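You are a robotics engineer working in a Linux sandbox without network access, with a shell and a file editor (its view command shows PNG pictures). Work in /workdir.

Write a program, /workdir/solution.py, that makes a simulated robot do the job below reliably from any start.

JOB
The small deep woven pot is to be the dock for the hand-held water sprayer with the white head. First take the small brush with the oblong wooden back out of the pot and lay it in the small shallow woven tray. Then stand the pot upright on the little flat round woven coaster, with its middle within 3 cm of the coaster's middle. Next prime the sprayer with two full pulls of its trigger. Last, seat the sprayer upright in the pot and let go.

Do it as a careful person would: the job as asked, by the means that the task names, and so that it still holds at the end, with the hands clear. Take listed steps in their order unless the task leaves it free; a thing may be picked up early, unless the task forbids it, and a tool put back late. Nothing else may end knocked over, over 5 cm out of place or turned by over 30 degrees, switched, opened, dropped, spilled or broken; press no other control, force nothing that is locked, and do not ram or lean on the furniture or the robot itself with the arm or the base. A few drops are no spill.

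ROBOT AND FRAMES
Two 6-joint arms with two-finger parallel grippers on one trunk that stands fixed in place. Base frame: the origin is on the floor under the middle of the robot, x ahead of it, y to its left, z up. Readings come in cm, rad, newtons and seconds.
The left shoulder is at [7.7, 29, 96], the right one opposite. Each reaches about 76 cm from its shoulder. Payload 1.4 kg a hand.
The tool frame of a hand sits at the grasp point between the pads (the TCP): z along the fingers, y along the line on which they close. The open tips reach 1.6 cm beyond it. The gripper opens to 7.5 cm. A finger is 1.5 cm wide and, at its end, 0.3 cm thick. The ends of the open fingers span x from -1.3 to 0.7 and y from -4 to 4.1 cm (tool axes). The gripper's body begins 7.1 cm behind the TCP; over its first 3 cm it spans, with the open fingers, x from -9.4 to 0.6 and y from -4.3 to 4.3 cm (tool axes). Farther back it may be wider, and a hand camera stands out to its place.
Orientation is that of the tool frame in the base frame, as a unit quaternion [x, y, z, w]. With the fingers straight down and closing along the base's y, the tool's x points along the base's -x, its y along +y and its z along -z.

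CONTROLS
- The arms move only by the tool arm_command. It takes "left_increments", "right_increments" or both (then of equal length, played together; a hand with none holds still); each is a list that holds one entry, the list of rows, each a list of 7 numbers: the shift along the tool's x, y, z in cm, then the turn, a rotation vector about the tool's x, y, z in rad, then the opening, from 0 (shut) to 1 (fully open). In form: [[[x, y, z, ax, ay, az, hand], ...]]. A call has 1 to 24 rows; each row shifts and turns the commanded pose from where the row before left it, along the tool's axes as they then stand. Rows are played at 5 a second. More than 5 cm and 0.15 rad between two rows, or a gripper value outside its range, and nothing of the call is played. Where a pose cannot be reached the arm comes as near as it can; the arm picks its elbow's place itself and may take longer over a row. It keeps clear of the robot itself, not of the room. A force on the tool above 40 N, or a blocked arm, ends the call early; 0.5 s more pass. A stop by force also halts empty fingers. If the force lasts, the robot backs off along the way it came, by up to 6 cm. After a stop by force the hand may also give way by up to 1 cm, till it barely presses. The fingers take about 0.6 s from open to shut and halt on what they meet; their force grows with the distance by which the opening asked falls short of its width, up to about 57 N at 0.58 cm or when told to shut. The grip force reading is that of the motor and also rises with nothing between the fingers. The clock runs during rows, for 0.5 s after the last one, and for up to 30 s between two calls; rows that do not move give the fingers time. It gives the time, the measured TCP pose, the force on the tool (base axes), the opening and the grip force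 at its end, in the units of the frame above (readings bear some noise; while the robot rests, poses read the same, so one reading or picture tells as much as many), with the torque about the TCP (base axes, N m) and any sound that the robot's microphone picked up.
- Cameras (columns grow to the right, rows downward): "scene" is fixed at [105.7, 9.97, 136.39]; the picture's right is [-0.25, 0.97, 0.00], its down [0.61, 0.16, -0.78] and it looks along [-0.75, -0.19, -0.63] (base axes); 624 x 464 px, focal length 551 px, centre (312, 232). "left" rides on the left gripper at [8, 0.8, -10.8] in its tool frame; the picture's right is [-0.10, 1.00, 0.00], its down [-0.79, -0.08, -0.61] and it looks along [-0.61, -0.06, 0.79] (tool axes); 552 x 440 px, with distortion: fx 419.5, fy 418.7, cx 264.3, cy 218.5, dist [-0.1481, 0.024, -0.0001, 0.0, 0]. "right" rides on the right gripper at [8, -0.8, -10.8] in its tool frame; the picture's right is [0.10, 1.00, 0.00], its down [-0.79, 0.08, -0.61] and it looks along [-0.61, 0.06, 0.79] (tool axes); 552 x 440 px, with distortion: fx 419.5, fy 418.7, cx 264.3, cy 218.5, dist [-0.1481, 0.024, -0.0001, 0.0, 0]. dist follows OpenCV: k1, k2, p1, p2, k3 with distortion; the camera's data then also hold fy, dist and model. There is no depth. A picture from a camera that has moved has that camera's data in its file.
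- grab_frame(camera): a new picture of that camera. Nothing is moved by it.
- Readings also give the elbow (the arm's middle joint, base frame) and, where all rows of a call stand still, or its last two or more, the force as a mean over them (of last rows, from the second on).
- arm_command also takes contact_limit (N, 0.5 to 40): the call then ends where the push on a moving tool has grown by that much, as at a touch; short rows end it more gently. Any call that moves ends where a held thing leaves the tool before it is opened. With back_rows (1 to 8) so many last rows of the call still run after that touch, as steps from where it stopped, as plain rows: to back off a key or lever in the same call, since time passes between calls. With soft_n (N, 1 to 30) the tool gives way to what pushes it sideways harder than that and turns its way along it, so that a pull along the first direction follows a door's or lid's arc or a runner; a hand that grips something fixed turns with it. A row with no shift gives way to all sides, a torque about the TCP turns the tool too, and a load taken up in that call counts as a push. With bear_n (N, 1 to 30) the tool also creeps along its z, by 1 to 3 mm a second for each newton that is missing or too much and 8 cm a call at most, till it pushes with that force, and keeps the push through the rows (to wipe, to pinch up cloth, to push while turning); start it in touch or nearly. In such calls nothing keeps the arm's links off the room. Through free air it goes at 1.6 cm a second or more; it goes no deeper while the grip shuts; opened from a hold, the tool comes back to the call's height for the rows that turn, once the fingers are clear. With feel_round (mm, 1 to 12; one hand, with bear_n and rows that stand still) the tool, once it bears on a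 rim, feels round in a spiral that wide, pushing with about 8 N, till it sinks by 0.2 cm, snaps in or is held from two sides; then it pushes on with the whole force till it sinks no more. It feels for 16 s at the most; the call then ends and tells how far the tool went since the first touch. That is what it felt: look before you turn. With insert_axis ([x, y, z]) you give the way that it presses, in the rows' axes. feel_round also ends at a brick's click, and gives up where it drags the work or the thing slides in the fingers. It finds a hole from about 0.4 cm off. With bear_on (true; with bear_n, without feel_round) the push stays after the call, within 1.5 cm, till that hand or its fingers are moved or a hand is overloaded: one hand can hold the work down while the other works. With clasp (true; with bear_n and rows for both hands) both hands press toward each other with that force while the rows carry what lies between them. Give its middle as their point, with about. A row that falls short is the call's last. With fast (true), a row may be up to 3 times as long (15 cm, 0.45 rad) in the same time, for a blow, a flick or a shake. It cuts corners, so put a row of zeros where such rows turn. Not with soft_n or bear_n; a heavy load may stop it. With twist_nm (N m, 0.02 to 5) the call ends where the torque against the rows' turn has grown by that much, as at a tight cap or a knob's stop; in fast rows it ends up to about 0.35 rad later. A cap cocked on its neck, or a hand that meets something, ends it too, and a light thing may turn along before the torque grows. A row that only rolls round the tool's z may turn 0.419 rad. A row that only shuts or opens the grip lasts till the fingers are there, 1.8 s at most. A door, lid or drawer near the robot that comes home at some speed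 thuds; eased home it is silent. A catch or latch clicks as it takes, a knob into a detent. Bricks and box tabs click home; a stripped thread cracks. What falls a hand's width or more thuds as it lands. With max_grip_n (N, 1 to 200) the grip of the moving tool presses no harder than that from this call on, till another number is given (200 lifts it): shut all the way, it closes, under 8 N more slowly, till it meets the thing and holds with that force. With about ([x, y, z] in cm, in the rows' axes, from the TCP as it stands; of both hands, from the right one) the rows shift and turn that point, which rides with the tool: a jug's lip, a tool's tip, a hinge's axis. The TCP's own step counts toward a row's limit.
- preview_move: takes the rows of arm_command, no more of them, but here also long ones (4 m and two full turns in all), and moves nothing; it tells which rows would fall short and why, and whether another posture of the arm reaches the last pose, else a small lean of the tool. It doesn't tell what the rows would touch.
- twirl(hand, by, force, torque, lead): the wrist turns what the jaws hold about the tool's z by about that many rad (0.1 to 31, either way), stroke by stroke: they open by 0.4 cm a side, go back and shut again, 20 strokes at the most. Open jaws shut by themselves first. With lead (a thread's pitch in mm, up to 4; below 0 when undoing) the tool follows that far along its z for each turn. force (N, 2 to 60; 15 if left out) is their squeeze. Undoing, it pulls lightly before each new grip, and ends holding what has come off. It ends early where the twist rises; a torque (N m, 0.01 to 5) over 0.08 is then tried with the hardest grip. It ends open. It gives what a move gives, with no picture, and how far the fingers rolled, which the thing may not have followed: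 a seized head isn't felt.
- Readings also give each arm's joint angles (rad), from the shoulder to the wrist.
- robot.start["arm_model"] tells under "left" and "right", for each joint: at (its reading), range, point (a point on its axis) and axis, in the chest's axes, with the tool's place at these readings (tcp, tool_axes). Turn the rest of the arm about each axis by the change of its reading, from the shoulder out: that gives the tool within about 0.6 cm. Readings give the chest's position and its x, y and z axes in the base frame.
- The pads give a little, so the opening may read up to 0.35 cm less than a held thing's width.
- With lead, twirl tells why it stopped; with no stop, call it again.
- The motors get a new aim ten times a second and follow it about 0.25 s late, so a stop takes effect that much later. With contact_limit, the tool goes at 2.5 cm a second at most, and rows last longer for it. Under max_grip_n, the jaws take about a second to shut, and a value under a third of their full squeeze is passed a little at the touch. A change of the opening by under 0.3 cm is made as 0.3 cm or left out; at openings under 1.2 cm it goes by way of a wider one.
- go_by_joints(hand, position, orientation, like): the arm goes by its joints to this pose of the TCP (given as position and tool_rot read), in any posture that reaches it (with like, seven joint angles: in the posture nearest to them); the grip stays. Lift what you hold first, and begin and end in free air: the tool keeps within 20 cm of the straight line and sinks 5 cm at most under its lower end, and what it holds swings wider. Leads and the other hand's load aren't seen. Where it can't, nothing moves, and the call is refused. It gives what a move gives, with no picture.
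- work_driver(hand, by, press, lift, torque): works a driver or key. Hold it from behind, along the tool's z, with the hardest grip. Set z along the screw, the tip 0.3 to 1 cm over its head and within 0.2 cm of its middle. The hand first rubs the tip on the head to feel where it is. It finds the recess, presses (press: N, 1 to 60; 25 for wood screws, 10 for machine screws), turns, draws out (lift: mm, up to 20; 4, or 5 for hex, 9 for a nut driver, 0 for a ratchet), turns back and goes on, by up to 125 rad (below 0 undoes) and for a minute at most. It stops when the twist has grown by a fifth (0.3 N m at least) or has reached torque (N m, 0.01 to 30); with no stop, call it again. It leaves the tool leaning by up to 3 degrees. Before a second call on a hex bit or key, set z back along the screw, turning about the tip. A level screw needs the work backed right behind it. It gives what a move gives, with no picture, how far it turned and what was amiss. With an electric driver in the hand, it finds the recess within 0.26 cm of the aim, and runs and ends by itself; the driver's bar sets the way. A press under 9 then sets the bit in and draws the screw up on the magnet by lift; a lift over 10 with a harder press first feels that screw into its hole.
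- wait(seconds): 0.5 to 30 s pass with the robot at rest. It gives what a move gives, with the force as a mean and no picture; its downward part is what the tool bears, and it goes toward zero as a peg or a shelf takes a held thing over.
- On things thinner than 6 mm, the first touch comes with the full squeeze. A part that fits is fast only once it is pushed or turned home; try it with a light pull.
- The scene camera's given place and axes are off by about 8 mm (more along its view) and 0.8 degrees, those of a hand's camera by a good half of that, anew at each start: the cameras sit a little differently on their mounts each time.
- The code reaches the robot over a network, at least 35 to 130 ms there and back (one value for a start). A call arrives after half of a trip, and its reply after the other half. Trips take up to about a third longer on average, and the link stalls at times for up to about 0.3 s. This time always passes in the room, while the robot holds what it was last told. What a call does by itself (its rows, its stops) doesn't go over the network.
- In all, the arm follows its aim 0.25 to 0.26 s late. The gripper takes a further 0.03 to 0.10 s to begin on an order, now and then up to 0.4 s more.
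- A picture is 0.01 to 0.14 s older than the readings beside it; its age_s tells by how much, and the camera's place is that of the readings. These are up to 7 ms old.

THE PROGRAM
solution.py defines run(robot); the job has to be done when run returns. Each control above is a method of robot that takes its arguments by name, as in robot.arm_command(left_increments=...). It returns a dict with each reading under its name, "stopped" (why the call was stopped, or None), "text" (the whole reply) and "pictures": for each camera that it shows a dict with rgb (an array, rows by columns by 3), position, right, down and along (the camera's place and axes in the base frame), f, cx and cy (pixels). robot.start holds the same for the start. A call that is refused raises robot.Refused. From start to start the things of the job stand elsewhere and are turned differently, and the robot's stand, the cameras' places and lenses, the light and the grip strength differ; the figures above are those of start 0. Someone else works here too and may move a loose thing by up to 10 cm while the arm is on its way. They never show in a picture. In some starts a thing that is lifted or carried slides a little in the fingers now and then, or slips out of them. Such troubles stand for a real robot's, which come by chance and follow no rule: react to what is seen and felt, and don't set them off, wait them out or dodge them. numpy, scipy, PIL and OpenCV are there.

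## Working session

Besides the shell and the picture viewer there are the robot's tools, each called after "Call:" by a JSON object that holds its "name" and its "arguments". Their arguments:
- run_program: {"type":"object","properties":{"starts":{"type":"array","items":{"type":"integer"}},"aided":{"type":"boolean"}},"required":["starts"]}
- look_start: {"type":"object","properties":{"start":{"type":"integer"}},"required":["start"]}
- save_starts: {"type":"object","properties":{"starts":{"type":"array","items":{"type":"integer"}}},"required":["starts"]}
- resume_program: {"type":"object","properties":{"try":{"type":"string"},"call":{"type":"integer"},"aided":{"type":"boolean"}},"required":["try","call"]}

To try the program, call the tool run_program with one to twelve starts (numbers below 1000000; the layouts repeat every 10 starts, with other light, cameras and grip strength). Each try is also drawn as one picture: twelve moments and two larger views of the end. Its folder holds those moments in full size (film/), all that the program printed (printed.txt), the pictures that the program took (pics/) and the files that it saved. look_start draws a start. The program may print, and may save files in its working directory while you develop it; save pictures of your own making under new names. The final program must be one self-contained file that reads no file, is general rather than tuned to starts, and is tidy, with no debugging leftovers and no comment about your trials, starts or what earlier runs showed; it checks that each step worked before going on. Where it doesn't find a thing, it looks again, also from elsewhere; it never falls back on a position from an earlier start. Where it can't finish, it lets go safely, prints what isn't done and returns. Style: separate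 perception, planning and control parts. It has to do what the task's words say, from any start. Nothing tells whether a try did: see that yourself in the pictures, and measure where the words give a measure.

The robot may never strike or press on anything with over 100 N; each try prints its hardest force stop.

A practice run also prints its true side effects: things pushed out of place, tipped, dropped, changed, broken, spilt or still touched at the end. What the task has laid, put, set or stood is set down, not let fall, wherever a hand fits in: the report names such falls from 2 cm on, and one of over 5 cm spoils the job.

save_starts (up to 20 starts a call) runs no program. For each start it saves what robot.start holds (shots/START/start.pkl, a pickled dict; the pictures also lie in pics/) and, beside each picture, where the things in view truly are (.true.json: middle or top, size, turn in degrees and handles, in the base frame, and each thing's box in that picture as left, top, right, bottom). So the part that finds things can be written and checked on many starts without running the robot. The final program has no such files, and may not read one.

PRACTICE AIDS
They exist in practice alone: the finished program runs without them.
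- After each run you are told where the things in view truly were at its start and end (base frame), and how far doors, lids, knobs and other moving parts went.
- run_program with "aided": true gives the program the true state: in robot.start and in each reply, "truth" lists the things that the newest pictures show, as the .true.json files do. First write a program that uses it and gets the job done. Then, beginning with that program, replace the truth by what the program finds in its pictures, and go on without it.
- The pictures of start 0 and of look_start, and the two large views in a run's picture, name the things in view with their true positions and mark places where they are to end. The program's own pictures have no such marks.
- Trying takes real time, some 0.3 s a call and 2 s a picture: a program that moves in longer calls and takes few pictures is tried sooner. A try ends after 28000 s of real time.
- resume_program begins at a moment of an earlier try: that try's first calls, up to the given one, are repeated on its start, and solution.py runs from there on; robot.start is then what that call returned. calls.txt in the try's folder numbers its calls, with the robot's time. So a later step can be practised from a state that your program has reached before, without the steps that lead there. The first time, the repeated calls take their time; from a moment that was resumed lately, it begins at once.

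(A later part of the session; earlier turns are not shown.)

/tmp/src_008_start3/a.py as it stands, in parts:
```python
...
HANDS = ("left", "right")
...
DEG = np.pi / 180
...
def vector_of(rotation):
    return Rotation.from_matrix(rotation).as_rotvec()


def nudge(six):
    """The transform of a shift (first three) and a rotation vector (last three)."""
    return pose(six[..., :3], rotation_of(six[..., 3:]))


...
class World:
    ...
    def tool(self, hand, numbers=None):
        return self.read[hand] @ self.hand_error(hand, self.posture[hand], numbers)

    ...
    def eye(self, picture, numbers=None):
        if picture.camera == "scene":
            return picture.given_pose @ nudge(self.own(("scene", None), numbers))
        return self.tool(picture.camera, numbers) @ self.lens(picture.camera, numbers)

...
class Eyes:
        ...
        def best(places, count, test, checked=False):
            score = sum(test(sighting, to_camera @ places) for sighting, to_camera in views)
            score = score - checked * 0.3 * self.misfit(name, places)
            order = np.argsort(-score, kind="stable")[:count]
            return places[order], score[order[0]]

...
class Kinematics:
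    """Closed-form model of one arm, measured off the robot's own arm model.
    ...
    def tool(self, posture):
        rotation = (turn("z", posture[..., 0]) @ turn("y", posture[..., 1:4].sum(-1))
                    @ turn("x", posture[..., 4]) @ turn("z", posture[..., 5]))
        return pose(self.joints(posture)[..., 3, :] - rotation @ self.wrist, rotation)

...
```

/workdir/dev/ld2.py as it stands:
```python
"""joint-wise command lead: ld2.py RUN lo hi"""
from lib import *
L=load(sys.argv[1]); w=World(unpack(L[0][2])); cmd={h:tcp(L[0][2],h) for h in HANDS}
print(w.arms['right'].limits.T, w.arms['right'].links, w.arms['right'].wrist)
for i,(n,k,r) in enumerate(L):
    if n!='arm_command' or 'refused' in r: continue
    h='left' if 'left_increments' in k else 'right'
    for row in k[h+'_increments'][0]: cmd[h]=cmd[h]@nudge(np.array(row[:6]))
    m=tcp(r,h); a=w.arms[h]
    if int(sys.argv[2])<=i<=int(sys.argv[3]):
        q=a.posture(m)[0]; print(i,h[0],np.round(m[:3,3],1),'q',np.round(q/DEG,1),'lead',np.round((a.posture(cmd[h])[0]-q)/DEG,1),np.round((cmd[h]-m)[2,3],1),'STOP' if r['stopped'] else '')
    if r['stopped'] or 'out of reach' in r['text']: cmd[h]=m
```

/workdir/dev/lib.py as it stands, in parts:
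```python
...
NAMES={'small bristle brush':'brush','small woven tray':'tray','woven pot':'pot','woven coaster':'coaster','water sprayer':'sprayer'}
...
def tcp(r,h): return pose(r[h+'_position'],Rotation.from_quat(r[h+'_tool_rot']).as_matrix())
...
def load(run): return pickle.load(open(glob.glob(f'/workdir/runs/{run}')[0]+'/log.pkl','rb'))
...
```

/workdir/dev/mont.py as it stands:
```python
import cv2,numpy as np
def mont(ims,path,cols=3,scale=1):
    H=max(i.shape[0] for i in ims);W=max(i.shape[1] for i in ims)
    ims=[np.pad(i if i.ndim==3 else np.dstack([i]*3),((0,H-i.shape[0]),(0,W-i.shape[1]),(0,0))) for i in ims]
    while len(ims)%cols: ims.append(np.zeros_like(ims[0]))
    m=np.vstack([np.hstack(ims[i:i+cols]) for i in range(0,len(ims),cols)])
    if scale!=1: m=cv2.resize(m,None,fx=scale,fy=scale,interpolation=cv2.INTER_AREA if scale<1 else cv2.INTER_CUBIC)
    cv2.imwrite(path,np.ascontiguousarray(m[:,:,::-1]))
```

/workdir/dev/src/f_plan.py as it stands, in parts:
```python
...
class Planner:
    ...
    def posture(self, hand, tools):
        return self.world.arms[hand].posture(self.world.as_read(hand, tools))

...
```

```bash
cd /workdir/dev; python pr.py 009 2>&1 | tail; python hz.py 009 2>&1 | tail -40; python rp.py 009_start108 -v -t -r 76,190 2>&1 | cut -c1-170 | grep -v "go n" | tail -120
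```

```text
009_start103 r o5.3(+0.4,-0.1 t1 y-1) o7.5(+0.5,+0.0 t0 y+1) (+0.5,+0.0 t0 y+1) o7.5(+0.5,+0.0 t0 y+1) (+0.5,+0.0 t0 y+1) o7.5(+0.5,+0.0 t1 y+2) (+0.5,+0.0 t1 y+2) o5.5(+1.0,+0.0 t1 y+1) o7.5(+0.2,+0.0 t0 y+14) (+0.2,+0.0 t0 y+14) || grip 108 az-39 o3.56 (-0.0,-0.1 t1 y+0) grip 137 az-38 o3.56 (-0.1,-0.0 t0 y+0) 
009_start106 l o5.3(+0.4,+0.0 t2 y-1) o7.5(+0.4,+0.0 t2 y+0) (+0.4,+0.0 t2 y+0) o7.5(+0.6,+0.1 t0 y+0) (+0.6,+0.1 t0 y+0) o7.5(+0.6,+0.1 t0 y+0) (+0.6,+0.1 t0 y+0) o7.5(+0.6,+0.1 t0 y+0) o5.4(+1.4,+0.2 t1 y-2) o7.5(+1.0,+0.5 t0 y+5) (+1.0,+0.5 t0 y+5) || grip 120 az-37 o3.51 (-0.4,-0.5 t5 y-8) 
009_start107 l o5.3(+0.4,+0.0 t1 y-1) o7.5(+0.5,+0.1 t0 y+0) (+0.5,+0.1 t0 y+0) o7.5(+0.5,+0.1 t0 y+0) (+0.5,+0.1 t0 y+0) o7.5(+0.5,+0.1 t0 y+0) (+0.5,+0.1 t0 y+0) o7.5(+0.5,+0.1 t0 y+0) o5.4(+1.1,+0.2 t2 y-1) o7.5(+1.0,+0.4 t0 y+4) (+1.0,+0.4 t0 y+4) || grip 117 az-37 o3.56 (+0.0,+0.0 t1 y+0) 
009_start108 l o5.4(+0.2,-0.1 t1 y-1) o7.5(+0.2,+0.1 t0 y+1) (+0.2,+0.1 t0 y+1) o7.5(+0.2,+0.1 t0 y+1) (+0.2,+0.1 t0 y+1) o7.5(+0.2,+0.0 t0 y+0) (+0.2,+0.0 t0 y+0) o7.5(+0.2,+0.0 t0 y+1) o5.4(+0.6,+0.1 t1 y-1) o7.5(+0.6,+0.2 t0 y+2) (+0.6,+0.2 t0 y+2) || grip 119 az-38 o3.55 (-0.1,-0.1 t1 y+0) grip 150 az-32 o3.57 (+0.0,+0.0 t0 y+0) grip 181 az-31 o3.55 (+0.0,+0.0 t0 y+0) grip 223 az-39 o3.57 (+0.0,-0.1 t1 y+0) 
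009_start103 165 calls 
   111 stopped in row 3 (right hand): the arm was blocked; the commanded pose
009_start106 149 calls
009_start107 146 calls 
   55 pot in hand [1.3 0.2 0.1] tilt 2->3 o0.57 foot 72.7 
   59 pot in hand [-1.1 -0.1 -0.1] tilt 3->3 o0.57 foot 73.3
009_start108 249 calls 
   123 stopped in row 3 (right hand): the arm was blocked; the commanded pose 
   154 stopped in row 4 (right hand): the arm was blocked; the commanded pose 
   186 stopped in row 1 (right hand): the arm was blocked; the commanded pose 
   193 stopped in row 2 (right hand): the arm was blocked; the commanded pose
     83l: spr 107/0.80 || spr(-0.1,-0.0,1d)
        left in sprayer: [ 1.4  5.9 15. ] az -91 tilt 84 roll 0
 84 l settle/advance n2 at[57.5 19.6 86.3] m[-0.   0.1  0.1] 0d o7.49 F[-3  1  4]   
     85l: spr 91/0.71 || spr(-0.1,-0.0,1d)
        left in sprayer: [ 1.5  3.7 15. ] az -90 tilt 84 roll 0
 86 l settle/advance n5 at[60.7 19.6 86.2] m[-0.  -0.  -0.1] 0d o7.49 F[-3  0  1]   
 87 l prime/set_opening n8 at[60.8 19.3 86.2] m[ 0.1 -0.3 -0.1] 1d o5.38 F[ 2 -1  0]   click
 88 l prime/set_opening n8 at[60.9 19.6 86.2] m[ 0.1  0.3 -0. ] 0d o7.47 F[-2  0  1]   
     89l: spr 57/0.66 || spr(-0.1,-0.0,4d)
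        left in sprayer: [ 1.1 -0.1 14.9] az -94 tilt 84 roll -1
 90 l recentre/advance n1 at[60.2 20.1 85.7] m[ 0.   0.3 -0.9] 1d o7.47 F[ 3  0 -1]   
     91l: spr 81/0.69 || spr(0.1,-0.3,1d)
        left in sprayer: [ 1.9  0.9 14.3] az -86 tilt 83 roll 2
 92 l recentre/advance n3 at[60.7 19.4 86.6] m[-0.5 -0.1 -1. ] 2d o7.47 F[ 0  0 -3]   
     93l: spr 58/0.68 || spr(-0.0,-0.0,10d)
        left in sprayer: [ 1.   0.1 15.2] az -98 tilt 84 roll 0
 94 l recentre/advance n3 at[60.6 19.8 86.6] m[0.5 0.1 1.9] 3d o7.47 F[-1  1  1]   
 95 l prime/set_opening n8 at[60.6 19.5 86.6] m[ 0.1 -0.4 -0.1] 1d o5.43 F[-2  1  1]   click
 96 l prime/set_opening n8 at[60.7 19.7 86.6] m[0.  0.2 0. ] 0d o7.50 F[-1  0  2]   
     97l: spr 81/0.93 || spr(0.2,-0.2,5d)
        left in sprayer: [ 1.   0.4 15.1] az -87 tilt 85 roll -1
 98 l recentre/advance n2 at[60.5 20.1 86.2] m[-0.1 -0.2 -1.2] 1d o7.50 F[ 3 -2 -2]   
     99l: spr 62/0.69 || spr(0.1,-0.1,14d)
        left in sprayer: [ 1.3  0.1 14.9] az -99 tilt 84 roll 1
100 l recentre/advance n3 at[60.2 20.2 86.5] m[-0.   0.3  1.2] 1d o7.50 F[-5  2  2]   
     101l: spr 111/0.95 || spr(0.4,-0.2,5d)
        left in sprayer: [ 1.7  1.  14.9] az -82 tilt 84 roll 1
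102 l recentre/advance n3 at[60.7 20.  86.2] m[-0.  -0.2 -1.4] 1d o7.50 F[ 4 -2 -3]   
103 l leave/advance n4 at[57.8 19.5 86.4] m[0.1 0.2 0.2] 1d o7.50 F[ 4 -1 -3]   
104 l leave/advance n3 at[54.9 19.  86.4] m[0.1 0.  0. ] 0d o7.50 F[ 4  0 -3]   
105 l leave/advance n3 at[51.9 18.4 86.4] m[-0. -0. -0.] 0d o7.50 F[ 3 -1 -2]   
     106s: tra 60/1.00, pot 57/0.95, bru 60/1.00, spr 123/0.90 || tra(-0.2,-0.0) pot(0.3,-0.2) bru(0.0,0.4,-0d) spr(0.2,-0.1,4d)
107 l advance n18 at[46.6 29.7 93.4] m[-0.4 -0.2 -0.1] 1d o7.50 F[ 0  0 -3]   
108 l advance n13 at[29.5 33.8 97.6] m[-0.   0.1  0.1] 1d o7.50 F[ 0 -2 -4]   
109 r advance n18 at[ 55.8 -19.3  91.4] m[-0.5  0.   0.4] 0d o6.00 F[-6 -1  0]   
110 r advance n17 at[54.1 10.8 88. ] m[ 0.3 -0.1  0.3] 0d o6.00 F[-4 -4  3]   
111 r reach/set_opening n2 at[54.2 10.8 88. ] m[0. 0. 0.] 0d o6.52 F[-4 -4  2]   
     112s: tra 60/1.00, pot 60/1.00, bru 60/1.00, spr 124/0.91 113r: spr 79/0.84 || tra(-0.2,-0.0) pot(0.3,-0.2) bru(0.0,0.3,-1d) spr(0.2,-0.0,2d)
        right in sprayer: [-8.3  5.9 14.2] az -38 tilt 89 roll 1
114 r settle/advance n3 at[56.  14.8 88.7] m[0.1 0.1 0.4] 1d o6.52 F[-7 -7  4]   
     115r: spr 75/0.82 || spr(0.2,-0.0,2d)
        right in sprayer: [-4.6  3.7 14.7] az -39 tilt 90 roll -0
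116 r settle/advance n2 at[57.2 16.8 88.9] m[ 0.  -0.   0.1] 1d o6.52 F[-6 -6  3]   
     117r: spr 66/0.80 || spr(0.2,-0.0,2d)
        right in sprayer: [-2.7  2.2 14.8] az -40 tilt 90 roll 0
118 r settle/advance n5 at[59.  19.4 88.9] m[ 0.  0. -0.] 1d o6.52 F[-2 -2  0]   
119 r pick/set_opening n2 at[59.  19.5 88.9] m[-0.   0.1 -0. ] 0d o3.55 F[-7 -5  2]   
120 r take_weight/advance n4 at[58.9 19.4 89.2] m[-0.  -0.  -2.7] 2d o3.55 F[10  9 -7]   
121 r take_weight/advance n3 at[58.9 19.3 89.2] m[-0.1 -0.1 -1.8] 3d o3.55 F[ 8  7 -6]   
122 r take_weight/advance n4 at[58.7 19.3 89.3] m[-0.5 -0.2 -1.9] 3d o3.55 F[ 2  1 -5]   
123 r take_weight/advance n3 at[58.8 19.2 89.1] m[-0.5 -0.3 -2. ] 4d o3.55 F[ 0 -1  0] stopped in row 3 (right hand): the arm was blocked; the commanded pose is now the m
Trying to seat the sprayer in the pot: the right arm was stopped in row 3 (right hand): the arm was blocked; the commanded pose is now the measured one
124 r put/advance n5 at[58.6 18.9 89.1] m[-0.5 -0.2 -1.7] 3d o3.53 F[-6 -5  1]   
125 r put/advance n4 at[58.7 19.1 89.9] m[-0.2 -0.3 -1.4] 2d o3.53 F[-6 -5 -1]   
     126s: tra 60/1.00, pot 60/1.00, bru 60/1.00, spr 88/0.86 127r: spr 15/1.00 128l: tra 15/0.88, pot 15/0.75, bru XX 9/0.69, spr 114/0.97 || tra(-0.1,-0.1) pot(0.4,-0.3
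        right in sprayer: [-0.   0.  14.8] az -39 tilt 91 roll 2
129 r settle/advance n2 at[59.  19.8 92. ] m[-0.1  0.3  0.5] 1d o3.53 F[-12  -9   0]   
130 r put/advance n2 at[59.2 19.5 89.8] m[ 0.1  0.1 -0.2] 1d o3.53 F[-7 -4  0]   
131 r put/advance n1 at[59.1 19.6 89.4] m[ 0.2 -0.1  0.2] 1d o3.53 F[-4 -4  1]   
132 r touch_down/advance n2 at[59.1 19.6 89. ] m[0.  0.1 0.2] 0d o3.53 F[-9 -9  1]   
133 r touch_down/advance n2 at[59.3 19.7 89.1] m[0.2 0.1 0.7] 1d o3.53 F[-6 -5  1]   
134 r put/touch_down n3 at[59.2 19.8 89. ] m[0.4 0.2 1.8] 3d o3.53 F[ 0 -1 -3]   
135 r release/set_opening n4 at[59.3 19.8 89.2] m[ 0.  -0.   0.1] 0d o6.54 F[-3 -1  0]   
136 r leave/advance n4 at[57.8 17.5 89.7] m[ 0.1  0.2 -0.2] 0d o6.54 F[ 6  5 -4]   
137 r leave/advance n4 at[56.1 15.3 88.8] m[-0.   0.1 -0.1] 0d o6.54 F[ 5  5 -4]   
138 r leave/advance n3 at[54.6 13.  88.8] m[0.1 0.1 0.1] 0d o6.54 F[ 5  3 -4]   
139 r leave/advance n1 at[54.1 12.2 88.8] m[0.  0.  0.1] 0d o6.54 F[ 1  1 -1]   
     140s: tra 60/1.00, pot 58/0.97, bru 60/1.00, spr 131/0.95 || tra(-0.1,-0.0) pot(0.4,-0.3) bru(0.2,0.3,-1d) spr(0.1,-0.2,0d)
141 r advance n9 at[55.2 11.6 88.6] m[-0.3 -0.   1.1] 1d o6.54 F[-6 -2  2]   
142 r reach/set_opening n2 at[55.2 11.6 88.7] m[0. 0. 0.] 0d o6.54 F[-4 -2  2]   
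     143s: tra 60/1.00, pot 60/1.00, bru 60/1.00, spr 135/0.98 144r: spr 66/0.80 || tra(-0.1,-0.0) pot(0.4,-0.3) bru(0.2,0.3,-1d) spr(0.2,-0.1,-0d)
        right in sprayer: [-8.1  5.  15. ] az -29 tilt 90 roll 0
145 r settle/advance n3 at[57.1 14.8 88.6] m[ 0.3 -0.2  0.4] 1d o6.54 F[-8 -6  4]   
     146r: spr 45/0.87 || spr(0.0,-0.3,-1d)
        right in sprayer: [-4.8  2.2 15.2] az -28 tilt 90 roll 0
147 r settle/advance n2 at[57.5 16.6 88.4] m[ 0.1 -0.1  0.1] 0d o6.54 F[-8 -5  4]   
     148r: spr 51/0.82 || spr(-0.0,-0.3,-2d)
        right in sprayer: [-3.1  1.6 15. ] az -30 tilt 90 roll -0
149 r settle/advance n4 at[58.8 19.4 88.2] m[ 0.1 -0.1 -0. ] 0d o6.54 F[-12 -10   5]   
150 r pick/set_opening n2 at[58.8 19.5 88.3] m[0.  0.1 0. ] 1d o3.57 F[-3 -3  2]   
151 r take_weight/advance n4 at[58.7 19.3 88.5] m[-0.  -0.1 -2.7] 2d o3.57 F[-2 -1 -2]   
152 r take_weight/advance n4 at[58.6 19.4 88.7] m[-0.2 -0.2 -1.9] 3d o3.57 F[10  7 -8]   
153 r take_weight/advance n2 at[58.6 19.4 88.7] m[-0.1 -0.1 -1.2] 2d o3.57 F[ 0  0 -5]   
154 r take_weight/advance n4 at[58.4 19.4 88.5] m[-0.5 -0.3 -2.3] 4d o3.57 F[-1  0  0] stopped in row 4 (right hand): the arm was blocked; the commanded pose is now the m
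Trying to seat the sprayer in the pot: the right arm was stopped in row 4 (right hand): the arm was blocked; the commanded pose is now the measured one
155 r put/advance n5 at[58.3 19.1 88.6] m[-0.5 -0.3 -1.6] 3d o3.55 F[-6 -5  0]   
156 r put/advance n3 at[58.7 19.5 89.8] m[-0.1 -0.1 -1. ] 1d o3.55 F[-10  -7   1]   
     157s: tra 60/1.00, pot 60/1.00, bru 60/1.00, spr 96/0.88 158r: spr XX 12/0.80, spr XX 12/0.80 159l: tra 18/0.90, pot 21/0.68, bru XX 13/1.00, spr 135/1.00 || tra(-0.
160 r settle/advance n3 at[57.8 19.6 90.6] m[ 0.2 -0.4 -2.2] 1d o3.55 F[ 3  1 -4]   
161 r put/advance n3 at[58.1 19.7 91. ] m[-0.2  0.5  2.6] 2d o3.55 F[-7 -5  2]   
162 r put/advance n3 at[58.2 19.4 89. ] m[ 0.3 -0.2 -0.2] 0d o3.55 F[ 0  1 -2]   
163 r touch_down/advance n2 at[58.2 19.6 88.5] m[-0.1  0.1  0.2] 0d o3.55 F[-6 -4  0]   
164 r touch_down/advance n2 at[58.2 19.7 88.5] m[0.1 0.1 0.7] 1d o3.55 F[-7 -6  3]   
165 r put/touch_down n3 at[58.3 19.7 88.5] m[0.4 0.3 1.5] 3d o3.55 F[-2 -1 -1]   
166 r release/set_opening n4 at[58.3 19.8 88.6] m[0.  0.  0.1] 0d o6.46 F[0 0 0]   
167 r leave/advance n4 at[57.1 17.5 89.2] m[-0.   0.3 -0.1] 1d o6.46 F[ 8  6 -4]   
168 r leave/advance n4 at[55.8 14.8 88.2] m[ 0.  -0.  -0.1] 0d o6.46 F[ 4  2 -2]   
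169 r leave/advance n3 at[54.7 12.4 88.2] m[ 0.1  0.  -0. ] 0d o6.46 F[ 4  3 -2]   
170 r leave/advance n1 at[54.2 11.5 88.2] m[-0.  -0.1 -0. ] 0d o6.46 F[ 4  3 -2]   
     171s: tra 60/1.00, pot 60/1.00, bru 59/0.98, spr 117/0.92 || tra(-0.2,-0.0) pot(0.4,-0.4) bru(0.1,0.3,-1d) spr(0.1,-0.2,-0d)
172 r advance n2 at[54.9 11.9 89. ] m[ 0.  -0.   1.9] 2d o6.46 F[-8 -4  4]   
173 r reach/set_opening n2 at[54.8 11.9 89. ] m[-0.1  0.  -0.1] 0d o6.46 F[-4 -2  3]   
     174s: tra 60/1.00, pot 60/1.00, bru 60/1.00, spr 122/0.95 175r: spr 61/0.76 || tra(-0.2,0.0) pot(0.4,-0.3) bru(0.1,0.3,-1d) spr(0.2,-0.2,-1d)
        right in sprayer: [-8.   5.  15.4] az -29 tilt 91 roll 0
176 r settle/advance n3 at[56.6 15.1 88.4] m[ 0.1 -0.3 -0. ] 1d o6.46 F[-6 -5  2]   
     177r: spr 46/0.73 || spr(0.2,-0.2,-1d)
        right in sprayer: [-5.2  2.7 14.8] az -30 tilt 90 roll -0
178 r settle/advance n2 at[57.4 17.4 88.5] m[0. 0. 0.] 0d o6.46 F[-9 -6  3]   
     179r: spr 45/0.80 || spr(0.1,-0.3,-2d)
        right in sprayer: [-2.9  1.5 15. ] az -29 tilt 90 roll 0
180 r settle/advance n4 at[58.5 20.  88.2] m[ 0.  -0.  -0.1] 0d o6.46 F[-7 -6  3]   
181 r pick/set_opening n2 at[58.5 20.1 88.3] m[0.1 0.1 0.1] 0d o3.55 F[-7 -6  3]   
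182 r take_weight/advance n4 at[58.4 19.9 88.6] m[-0.1 -0.1 -2.7] 2d o3.55 F[ 9  6 -6]   
183 r take_weight/advance n3 at[58.4 20.  88.7] m[-0.2 -0.3 -2. ] 3d o3.55 F[-2 -2 -5]   
184 r take_weight/advance n3 at[58.3 20.  88.9] m[-0.4 -0.1 -1.7] 3d o3.55 F[ 8  6 -9]   
185 r take_weight/advance n2 at[58.5 20.1 89.6] m[-0.1 -0.1 -0.7] 1d o3.55 F[-3 -2 -4]   
186 r take_weight/advance n1 at[58.2 19.9 88.6] m[-0.4 -0.  -1.7] 3d o3.55 F[-1  1 -1] stopped in row 1 (right hand): the arm was blocked; the commanded pose is now the m
Trying to seat the sprayer in the pot: the right arm was stopped in row 1 (right hand): the arm was blocked; the commanded pose is now the measured one
187 r put/advance n5 at[58.1 19.8 88.6] m[-0.3 -0.4 -1.7] 3d o3.55 F[-10  -9   0]   
188 r put/advance n3 at[58.6 20.  90.5] m[-0.1  0.1 -0.2] 0d o3.55 F[-9 -6  0]   
```

```bash
cd /workdir/dev; cat > ld3.py <<'E'
"""largest leads without a block, and the leads at blocks"""
from lib import *
for d in sorted(glob.glob(f'/workdir/runs/{sys.argv[1]}*')):
    L=pickle.load(open(d+'/log.pkl','rb')); s=L[0][2]; arms={h:Kinematics(s['arm_model'][h],np.array(s['chest position'])) for h in HANDS}
    cmd={h:tcp(s,h) for h in HANDS}; prev=dict(cmd); best=[]; clock=0
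    for i,(n,k,r) in enumerate(L):
        if n!='arm_command' or 'refused' in r: continue
        h='left' if 'left_increments' in k else 'right'; a=arms[h]; rows=k[h+'_increments'][0]; m=tcp(r,h)
        if r['stopped'] and 'blocked' in r['stopped']: rows=rows[:int(r['stopped'].split('row ')[1].split()[0])]; m=prev[h]
        c0=cmd[h]
        for row in rows: cmd[h]=cmd[h]@nudge(np.array(row[:6]))
        e=np.linalg.norm((cmd[h]-m)[:3,3]); ang=np.linalg.norm(vector_of(cmd[h][:3,:3]@m[:3,:3].T))/DEG
        t=f"{i} n{len(rows)} {e:.1f}cm {ang:.1f}d q{np.round((a.posture(cmd[h])[0]-a.posture(m)[0])[1:4]/DEG,1)} step {np.linalg.norm((cmd[h]-c0)[:3,3]):.1f} moved {np.linalg.norm((tcp(r,h)-prev[h])[:3,3]):.1f} dt {r['clock']-clock:.1f}"
        clock=r['clock']
        if r['stopped']: print('   STOP',t)
        elif 'out of reach' not in r['text']: best.append((e,t))
        prev[h]=tcp(r,h)
        if r['stopped'] or 'out of reach' in r['text']: cmd[h]=prev[h]
    print(os.path.basename(d),*['\n      '+t for e,t in sorted(best)[::-1][:2]])
E
python ld3.py '00[89]' 2>&1 | tail -40; python ld3.py '007_start[0249]' | tail -12
```

```text
   STOP 99 n2 4.8cm 6.8d q[-1.7 -1.9 -3.2] step 1.6 moved 0.3 dt 1.4
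   STOP 101 n3 4.2cm 8.1d q[-1.  -0.4 -6.3] step 2.0 moved 0.3 dt 1.7
008_start3 
      134 n5 3.8cm 5.7d q[-0.8 -2.3 -3. ] step 4.7 moved 3.9 dt 1.5 
      103 n6 3.6cm 5.3d q[-2.6  0.3 -2.9] step 4.9 moved 4.6 dt 1.8
008_start5 
      103 n5 4.7cm 6.3d q[-1.9 -2.4 -1.9] step 6.2 moved 5.3 dt 1.5 
      100 n2 4.0cm 6.8d q[-1.7 -1.3 -3.7] step 1.6 moved 1.4 dt 1.0
008_start7 
      142 n2 6.0cm 8.1d q[-3.1 -0.9 -4. ] step 1.1 moved 0.8 dt 1.0 
      144 n5 5.7cm 7.5d q[-3.  -1.2 -3.1] step 4.8 moved 4.6 dt 1.6
008_start8 
      109 n2 5.6cm 7.5d q[-2.5 -1.4 -3.5] step 1.6 moved 1.2 dt 1.5 
      111 n5 5.4cm 7.5d q[-3.  -0.2 -4.1] step 4.7 moved 4.1 dt 2.1
   STOP 111 n3 5.6cm 8.2d q[-2.4 -1.8 -4.3] step 2.2 moved 0.4 dt 1.8
009_start103 
      141 n2 4.4cm 6.4d q[-2.  -1.4 -3.2] step 1.3 moved 1.0 dt 1.0 
      140 n4 4.2cm 6.1d q[-2.1 -0.8 -3.4] step 1.9 moved 0.8 dt 1.5
009_start106 
      123 n3 5.7cm 7.6d q[-2.9 -0.9 -3.7] step 1.7 moved 0.4 dt 1.3 
      124 n2 5.4cm 7.5d q[-3.  -0.4 -4. ] step 1.1 moved 1.4 dt 1.0
009_start107 
      122 n2 6.5cm 9.0d q[-2.9 -1.2 -4.8] step 1.0 moved 0.7 dt 1.0 
      121 n3 6.3cm 8.6d q[-3.  -1.  -4.7] step 1.6 moved 0.7 dt 1.2
   STOP 123 n3 7.5cm 10.4d q[-3.  -1.8 -5.5] step 1.9 moved 0.3 dt 1.8
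   STOP 154 n4 6.3cm 8.2d q[-3.  -1.6 -3.2] step 2.2 moved 0.2 dt 1.9
   STOP 186 n1 5.8cm 7.3d q[-2.7 -1.5 -3.1] step 0.7 moved 1.1 dt 1.3
   STOP 193 n2 7.1cm 8.3d q[-2.9 -3.4 -1.8] step 2.2 moved 0.3 dt 1.5
009_start108 
      122 n4 5.6cm 7.2d q[-2.6 -1.  -3.7] step 2.0 moved 0.2 dt 1.4 
      185 n2 5.2cm 6.5d q[-2.4 -1.4 -2.7] step 1.5 moved 0.8 dt 1.0
007_start0 
      106 n5 5.3cm 7.3d q[-2.6 -1.3 -3.2] step 5.7 moved 5.4 dt 1.7 
      104 n2 5.2cm 7.9d q[-2.4 -1.1 -4.4] step 1.4 moved 1.1 dt 1.0
007_start2 
      120 n2 5.2cm 7.8d q[-2.3 -1.5 -4.3] step 1.5 moved 1.1 dt 1.1 
      119 n2 4.8cm 6.7d q[-2.5 -1.1 -3.5] step 1.5 moved 0.1 dt 1.0
007_start4 
      101 n1 5.5cm 8.0d q[-2.3 -1.5 -4.1] step 0.5 moved 0.5 dt 0.7 
      100 n2 5.4cm 8.1d q[-2.2 -1.4 -4.5] step 1.5 moved 0.9 dt 1.0
007_start9 
      144 n2 6.0cm 8.5d q[-2.6 -1.2 -4.7] step 1.0 moved 0.6 dt 0.9 
      143 n2 5.6cm 7.7d q[-2.2 -1.5 -4.1] step 1.5 moved 0.7 dt 1.1
```

```bash
cd /workdir/dev; python ld2.py 009_start108 118 135 2>&1 | tail -15;  python ld2.py 009_start108 180 200 2>&1 | tail -19; python ld2.py 009_start108 222 240 2>&1 | tail -16; python - <<'E' 2>&1 | tail -40
import pickle
L=pickle.load(open('/workdir/runs/009_start108/log.pkl','rb'))
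for i in list(range(119,126))+list(range(181,194)):
    r=L[i][2]
    t=[t for t in r.get('truth',[]) if t['name']=='water sprayer']
    print(i,r.get('clock'),r.get('right_position'),[(x['centre'],x.get('tilt'),x['foot_top_z']) for x in t])
E
```

```text
118 r [59.  19.4 88.9] q [ 39.5  70.5  63.  -46.  -15.6  -0.3] lead [ 0.3  1.  -0.8  0.6  0.4 -0.3] -0.8 
119 r [59.  19.5 88.9] q [ 39.5  70.6  62.9 -45.9 -15.5  -0.1] lead [ 0.2  1.  -0.7  0.5  0.4 -0.4] -0.8 
120 r [58.9 19.4 89.2] q [ 39.5  69.2  63.5 -43.9 -15.3  -0.3] lead [ 0.2 -1.6  0.2 -0.1  0.1 -0.2] 1.9 
121 r [58.9 19.3 89.2] q [ 39.5  68.8  63.9 -43.2 -15.4  -0.3] lead [-0.  -2.4  0.  -1.8 -0.6  0.6] 3.7 
122 r [58.7 19.3 89.3] q [ 39.5  68.1  64.2 -42.2 -16.    0. ] lead [-0.1 -2.6 -1.  -3.7 -0.2  0.4] 5.6 
123 r [58.8 19.2 89.1] q [ 39.5  68.   64.4 -41.5 -15.2  -0.2] lead [-0.1 -2.9 -2.  -6.2  0.1 -0.2] 7.7 STOP
124 r [58.6 18.9 89.1] q [ 39.4  66.8  65.4 -39.8 -15.6  -0.3] lead [-0.1  0.1 -1.2 -2.2 -0.2 -0.3] 1.7 
125 r [58.7 19.1 89.9] q [ 39.4  67.   65.4 -42.7 -15.6  -0.5] lead [-0.  -0.1 -2.2 -3.2 -0.1  0. ] 3.2 
129 r [59.  19.8 92. ] q [ 39.   68.1  62.1 -44.7 -17.9   2. ] lead [-0.3  0.  -1.8 -2.9 -0.1  0.4] 2.7 
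130 r [59.2 19.5 89.8] q [ 38.8  70.7  61.6 -46.  -17.7   1.8] lead [-0.2 -0.4 -1.5 -2.9  0.1 -0. ] 2.9 
131 r [59.1 19.6 89.4] q [ 38.9  71.2  61.6 -46.6 -17.7   1.9] lead [-0.2 -0.3 -1.4 -3.  -0.3  0.3] 2.7 
132 r [59.1 19.6 89. ] q [ 39.   72.   61.3 -47.2 -17.7   1.8] lead [-0.2 -0.1 -1.6 -2.9 -0.3  0.3] 2.5 
133 r [59.3 19.7 89.1] q [ 38.9  72.9  60.2 -48.2 -17.8   1.9] lead [-0.2  0.  -1.  -2.6 -0.3  0.3] 1.8 
134 r [59.2 19.8 89. ] q [ 39.   72.9  60.2 -48.1 -17.8   1.9] lead [-0.  -0.   0.  -0.1  0.  -0. ] 0.0 
135 r [59.3 19.8 89.2] q [ 38.9  72.9  60.2 -48.4 -17.8   1.8] lead [-0.  -0.   0.1  0.2  0.   0. ] -0.1 
[[-1.6  -1.54  0.24 -1.54 -1.54 -2.06]
 [ 1.6   2.06  3.05  1.54  1.54  2.06]] [26.4  25.23  7.41] [ -4.39   0.01 -16.62]
180 r [58.5 20.  88.2] q [ 37.8  73.7  57.7 -43.7 -26.6  -0.6] lead [ 0.1  1.1 -0.4  2.2 -0.  -0.2] -1.9 
181 r [58.5 20.1 88.3] q [ 37.7  73.8  57.1 -43.1 -26.8  -0.5] lead [ 0.1  1.   0.2  1.6  0.1 -0.3] -2.0 
182 r [58.4 19.9 88.6] q [ 37.7  72.5  58.3 -42.  -26.6  -0.6] lead [ 0.1 -1.4  0.2  2.2 -0.1 -0.2] 0.7 
183 r [58.4 20.  88.7] q [ 37.8  71.8  58.  -39.5 -26.7  -0.7] lead [ 0.1 -1.7 -1.1  0.5 -0.8  0.3] 2.8 
184 r [58.3 20.  88.9] q [ 37.6  71.7  57.8 -39.2 -27.4  -0.4] lead [ 0.  -2.1 -1.3 -2.2 -0.3  0.4] 4.5 
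185 r [58.5 20.1 89.6] q [ 37.8  71.4  57.8 -40.4 -26.4  -0.6] lead [ 0.1 -2.4 -1.4 -2.7 -0.1 -0.1] 5.2 
186 r [58.2 19.9 88.6] q [ 37.6  71.5  58.  -38.2 -27.4  -0.4] lead [-0.1 -2.8 -1.7 -5.3 -0.1  0.1] 6.9 STOP
187 r [58.1 19.8 88.6] q [ 37.8  70.5  59.3 -38.  -26.9  -0.8] lead [ 0.1  0.1 -1.6 -1.2  0.   0.2] 1.7 
188 r [58.6 20.  90.5] q [ 37.5  70.9  57.8 -40.9 -27.2  -0.4] lead [-0.1  0.  -1.7 -1.3 -0.1  0.5] 1.9 
192 r [57.8 19.8 89.8] q [ 37.9  69.6  61.6 -42.8 -27.   -1. ] lead [ 0.3 -2.4 -1.5 -1.6  0.2 -0.2] 4.8 
193 r [57.8 19.8 89.6] q [ 37.9  69.1  61.1 -39.5 -27.1  -1.2] lead [ 0.4 -2.4 -2.9 -5.2  0.1 -0.2] 7.3 STOP
194 r [55.4 16.9 89.3] q [ 35.6  62.6  74.4 -45.2 -34.7  -1.6] lead [-0.2 -1.9 -0.9  0.2 -0.5 -0.1] 2.7 
195 r [52.5 13.2 91.4] q [ 31.6  56.   86.6 -55.2 -48.   -0. ] lead [-0.3 -2.4 -0.6  1.6 -0.5 -0.8] 2.3 
196 r [49.3  9.  90.9] q [ 27.5  52.6  96.4 -63.4 -61.4   0.1] lead [-0.3 -2.7 -0.3  2.6 -0.4 -1.2] 2.0 
197 r [48.6  8.  91. ] q [ 26.6  51.7  98.6 -65.2 -63.8   0.3] lead [-0.3 -2.4 -0.6  3.4 -0.5 -1.6] 1.7 
222 r [50.   9.7 88.4] q [ 28.9  55.6  96.8 -65.1 -54.6  -0.8] lead [ 0.1  0.2  0.3  5.5  0.1 -0.7] -2.0 
223 r [50.   9.8 88.4] q [ 28.9  55.8  96.5 -65.1 -54.7  -0.2] lead [ 0.1 -0.   0.6  5.5  0.2 -1.3] -2.0 
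224 r [49.8  9.6 88.6] q [ 28.9  54.4  97.3 -62.7 -54.5  -0.3] lead [ 0.1 -2.3  0.7  5.5  0.  -1.4] 0.2 
225 r [49.6  9.6 88.8] q [ 28.9  53.5  97.3 -60.8 -55.   -0.3] lead [ 0.1 -2.7 -0.5  3.3 -0.3 -1.2] 2.0 
226 r [49.9  9.7 90. ] q [ 28.9  52.6  97.4 -61.7 -54.6  -0.2] lead [ 0.1 -2.7 -1.1  2.1  0.2 -1.2] 2.6 
227 r [53.8  7.8 91.8] q [ 26.4  51.2  94.7 -57.7 -49.4  -1.3] lead [-0.2 -1.4 -2.   2.9  0.1 -1.1] 1.8 
228 r [56.4  6.9 95.5] q [ 25.1  48.   91.  -51.3 -46.3   0. ] lead [-0.1 -1.7 -3.1  4.1  0.4 -1.4] 2.6 
229 r [60.9  4.8 96.9] q [ 23.   49.2  84.7 -45.9 -39.7  -1. ] lead [-0.   0.4 -3.5  3.5  0.3 -1.4] 0.9 
230 r [66.   2.8 97.2] q [ 21.2  53.9  75.3 -41.4 -32.2  -0.7] lead [-0.1  0.8 -3.6  2.6  0.3 -1.7] 0.9 
234 r [66.2  2.7 90.2] q [ 21.1  63.5  75.1 -51.7 -32.4  -0.2] lead [-0.3 -0.2 -1.6  0.3 -0.6 -1.3] 1.3 
235 r [66.4  2.6 89.6] q [ 20.9  64.9  74.5 -53.2 -32.6  -0.5] lead [-0.2 -0.6 -1.   0.5 -0.4 -1.8] 1.3 
236 r [66.5  2.7 89.6] q [ 21.   65.4  74.1 -54.2 -32.5  -0.5] lead [-0.3 -0.3 -0.7  0.7 -0.6 -1.8] 0.6 
237 r [66.4  2.8 89.5] q [ 21.   65.5  74.1 -54.2 -32.6  -0.5] lead [-0.1 -0.4  1.1  4.1 -0.  -1.8] -1.9 
238 r [66.4  2.7 89.6] q [ 21.   65.5  74.2 -54.5 -32.6  -0.4] lead [-0.1 -0.4  1.1  4.4 -0.1 -1.9] -2.0 
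239 r [64.9  0.5 89.4] q [ 19.4  61.5  83.5 -59.6 -34.   -0.8] lead [-0.4 -1.5  1.3  4.5 -0.6 -1.5] -0.9 
240 r [63.2 -1.6 89.2] q [ 17.5  58.   91.4 -63.9 -36.2  -0.4] lead [-0.3 -2.   1.4  4.8 -0.5 -1.5] -0.6 
119 172.6 [59.01, 19.48, 88.89] [([59.8, 18.3, 79.9], 1, [72.0, 87.8])]
120 174.0 [58.94, 19.37, 89.18] [([59.6, 18.1, 79.9], 2, [72.0, 87.9])]
121 175.2 [58.87, 19.31, 89.24] [([59.4, 17.9, 79.9], 3, [71.9, 87.9])]
122 176.6 [58.66, 19.32, 89.31] [([59.0, 18.0, 80.0], 3, [71.9, 88.0])]
123 178.4 [58.76, 19.15, 89.06] [([59.1, 17.7, 80.0], 4, [71.9, 88.1])]
124 180.5 [58.56, 18.92, 89.12] [([58.6, 17.5, 80.0], 6, [71.8, 88.2])]
125 181.9 [58.72, 19.06, 89.93] [([59.1, 17.8, 80.7], 3, [72.7, 88.8])]
181 245.7 [58.53, 20.09, 88.31] [([59.7, 19.8, 79.8], 0, [72.0, 87.6])]
182 247.1 [58.41, 19.94, 88.58] [([59.4, 19.6, 79.9], 1, [72.0, 87.7])]
183 248.3 [58.38, 19.96, 88.74] [([59.2, 19.5, 79.9], 3, [71.9, 87.9])]
184 249.6 [58.31, 19.96, 88.88] [([59.0, 19.6, 79.9], 3, [71.9, 88.0])]
185 250.6 [58.53, 20.06, 89.65] [([59.4, 19.7, 80.8], 1, [72.9, 88.7])]
186 251.9 [58.25, 19.87, 88.6] [([58.8, 19.5, 80.0], 4, [71.9, 88.0])]
187 253.8 [58.07, 19.78, 88.65] [([58.7, 19.3, 80.0], 4, [71.9, 88.1])]
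188 255.1 [58.63, 19.96, 90.52] [([59.4, 20.0, 81.9], 0, [74.0, 89.7])]
189 None None [([59.4, 20.0, 81.9], 0, [74.0, 89.7])]
190 None None [([59.4, 20.0, 81.9], 0, [74.0, 89.7])]
191 None None [([59.4, 20.0, 81.9], 0, [74.0, 89.7])]
192 258.3 [57.79, 19.83, 89.83] [([58.8, 19.5, 80.9], 1, [73.0, 88.8])]
193 259.8 [57.79, 19.75, 89.55] [([58.5, 19.3, 80.9], 3, [72.9, 88.9])]
```

```bash
cd /workdir/dev; cat > fr2.py <<'E'
from lib import *
out={'pot':[],'sprayer':[]}
for d in sorted(glob.glob('/workdir/runs/00[6789]*')):
    L=pickle.load(open(d+'/log.pkl','rb')); s=L[0][2]; arms={h:Kinematics(s['arm_model'][h],np.array(s['chest position'])) for h in HANDS}
    cmd={h:tcp(s,h) for h in HANDS}; pq={h:None for h in HANDS}; bad={h:False for h in HANDS}; foot={}; D={'pot':[],'sprayer':[]}
    for i,(n,k,r) in enumerate(L):
        for t in r.get('truth') or []:
            if t['name'] in NAMES and 'centre' in t: foot[NAMES[t['name']]]=t['foot_top_z'][0]
        if n!='arm_command' or 'refused' in r: continue
        h='left' if 'left_increments' in k else 'right'; a=arms[h]
        for row in k[h+'_increments'][0]: cmd[h]=cmd[h]@nudge(np.array(row[:6]))
        m=tcp(r,h); q=a.posture(m)[0]; dq=(q-pq[h])/DEG if pq[h] is not None else 0*q; pq[h]=q
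        if r['stopped'] or 'out of reach' in r['text']: bad[h]=True
        o=r[h+'_opening']; nm='pot' if .2<o<1.5 else 'sprayer' if 3.3<o<3.9 and m[2,3]>86 else None
        if not bad[h] and r[h+'_finger_force']>20 and nm and foot.get(nm,0)>72.7:
            J=(a.tool(q+1e-4*np.eye(6))[:,2,3]-a.tool(q)[2,3])/1e-4
            D[nm].append(np.r_[(a.posture(cmd[h])[0]-q)/DEG,np.sign(dq)*(np.abs(dq)>.4),J])
    for nm in D:
        if len(D[nm])>3:
            X=np.array(D[nm]); out[nm].append(X)
            if nm=='sprayer': print(os.path.basename(d),nm,len(X),'wrist',np.round(np.mean(X[:,3]),1),'elbow',np.round(np.mean(X[:,2]),1),'sh',np.round(X[:,1].min(),1),np.round(X[:,1].max(),1))
for nm in out:
    X=np.vstack(out[nm])
    for j in range(1,6):
        k=X[:,6+j]!=0; A=np.c_[X[k,12+j],X[k,6+j]]; c=np.linalg.lstsq(A,X[k,j],rcond=None)[0]; print(nm,j,k.sum(),'per cm %.4f friction %.2f'%tuple(c),'lever %.0f'%np.abs(X[:,12+j]).mean(),'res %.2f'%np.std(A@c-X[k,j]))
E
python fr2.py 2>&1 | tail -32
```

```text
006_start0 sprayer 6 wrist -3.8 elbow -2.0 sh -1.1 -0.2
007_start2 sprayer 8 wrist -3.8 elbow -1.2 sh -2.6 -0.6
007_start4 sprayer 10 wrist -3.9 elbow -1.2 sh -2.5 -0.5
007_start6 sprayer 6 wrist -3.8 elbow -1.0 sh -2.9 -0.5
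007_start9 sprayer 8 wrist -4.2 elbow -0.9 sh -2.6 -0.4
008_start5 sprayer 8 wrist -3.0 elbow -1.8 sh -1.9 0.2
008_start7 sprayer 7 wrist -3.8 elbow -0.7 sh -3.1 -0.7
008_start8 sprayer 9 wrist -4.0 elbow -0.4 sh -3.2 -0.5
009_start106 sprayer 7 wrist -4.0 elbow -0.8 sh -3.0 -0.3
009_start107 sprayer 10 wrist -4.4 elbow -0.9 sh -3.0 -0.5
pot 1 92 per cm 0.0040 friction 0.80 lever 58 res 0.35
pot 2 81 per cm 0.0097 friction 0.37 lever 37 res 0.57
pot 3 95 per cm 0.0277 friction 0.39 lever 15 res 0.50
pot 4 68 per cm 0.0201 friction 0.22 lever 1 res 0.24
pot 5 68 per cm -0.2824 friction 0.33 lever 0 res 0.22
sprayer 1 61 per cm 0.0229 friction 0.99 lever 67 res 0.40
sprayer 2 61 per cm 0.0242 friction 0.46 lever 44 res 0.48
sprayer 3 65 per cm 0.1713 friction 0.49 lever 22 res 0.39
sprayer 4 49 per cm 0.1676 friction 0.17 lever 0 res 0.20
sprayer 5 20 per cm 0.2362 friction 0.10 lever 0 res 0.20
```

```bash
cd /workdir/dev; python rp.py 009_start103 -v -t -r 72,97 -m right -p 76,78,82,84,86,90 2>&1 | cut -c1-170 | grep -v "go n" | tail -40
```

```text
 72 l advance n4 at[30.8 34.9 96.9] m[ 0.1 -0.   0.1] 1d o7.51 F[ 0  3 -1]   
 73 r advance n18 at[54.8 -3.5 99.3] m[ 0.2 -0.2  0.1] 1d o4.43 F[4 4 0]   
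 74 r advance n18 at[49.6  8.4 89.7] m[-0.3  0.1  0.9] 1d o4.43 F[-4 -6  5]   
 75 r reach/set_opening n2 at[49.7  8.5 89.7] m[0.1 0.1 0. ] 0d o7.51 F[-2 -2  2]   
     76s: tra 59/0.98, pot 58/0.97, bru 60/1.00, spr 144/0.96 77r: spr 123/0.78 || tra(-1.2,0.5) pot(-1.0,0.6) bru(-0.8,0.9,-1d) spr(-1.7,0.7,2d)
        right in sprayer: [ 1.4  9.8 15.1] az -90 tilt 91 roll 0
 78 r settle/advance n3 at[53.5  8.5 89.6] m[-0.1 -0.1  0.4] 1d o7.51 F[-4 -4  3]   
     79r: spr 122/0.79 || spr(-1.7,0.7,2d)
        right in sprayer: [ 1.2  6.1 14.9] az -90 tilt 90 roll -0
 80 r settle/advance n2 at[56.   8.7 89.8] m[ 0.  -0.1  0.1] 0d o7.51 F[-4 -5  2]   
     81r: spr 115/0.85 || spr(-1.6,0.7,2d)
        right in sprayer: [ 1.4  3.6 15. ] az -90 tilt 90 roll 0
 82 r settle/advance n5 at[59.3  9.  89.8] m[ 0.1  0.1 -0.1] 0d o7.51 F[-6 -5  3]   
 83 r prime/set_opening n8 at[59.5  8.7 89.6] m[ 0.1 -0.3 -0.2] 1d o5.32 F[-1 -2  1]   click
 84 r prime/set_opening n8 at[59.5  8.9 89.7] m[0.  0.2 0.1] 1d o7.51 F[-2 -2  1]   
     85r: spr 49/0.66 || spr(-1.7,0.5,4d)
        right in sprayer: [ 0.9 -0.1 14.8] az -94 tilt 90 roll -0
 86 r recentre/advance n3 at[58.7  9.2 89.6] m[-0.1 -0.1 -1.7] 2d o7.51 F[ 5  6 -3]   
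     87r: spr 113/0.95 || spr(-1.4,0.5,4d)
        right in sprayer: [ 1.3  1.1 14.3] az -90 tilt 90 roll 0
 88 r recentre/advance n2 at[59.4  9.5 90.7] m[-0.1 -0.   0.4] 1d o7.51 F[-3 -2  0]   
     89r: spr 74/0.77 || spr(-1.3,0.5,3d)
        right in sprayer: [ 1.6  0.4 15.3] az -89 tilt 90 roll 1
 90 r prime/set_opening n8 at[59.5  9.4 90.6] m[ 0.1 -0.2 -0.1] 1d o5.45 F[-3 -2  0]   click
 91 r prime/set_opening n8 at[59.5  9.5 90.7] m[0.  0.1 0.1] 1d o7.45 F[-3 -1  0]   
     92r: spr XX 56/0.57 ||
 93 r leave/advance n4 at[56.8  9.2 90.1] m[ 0.4 -0.1 -0.4] 0d o7.45 F[ 4  4 -2]   
 94 r leave/advance n3 at[54.   9.  90.2] m[-0.   0.1 -0.1] 0d o7.45 F[ 4  4 -4]   
 95 r leave/advance n3 at[51.3  8.5 90.1] m[-0.  -0.1  0. ] 0d o7.45 F[ 4  4 -3]   
 96 r leave/advance n1 at[50.3  8.6 90. ] m[-0.1  0.   0.1] 0d o7.45 F[ 4  5 -4]   
     97s: tra 60/1.00, pot 60/1.00, bru 60/1.00, spr 131/0.92 || tra(-1.2,0.5) pot(-1.0,0.5) bru(-0.8,0.8,-1d) spr(-1.5,0.7,-4d)
```

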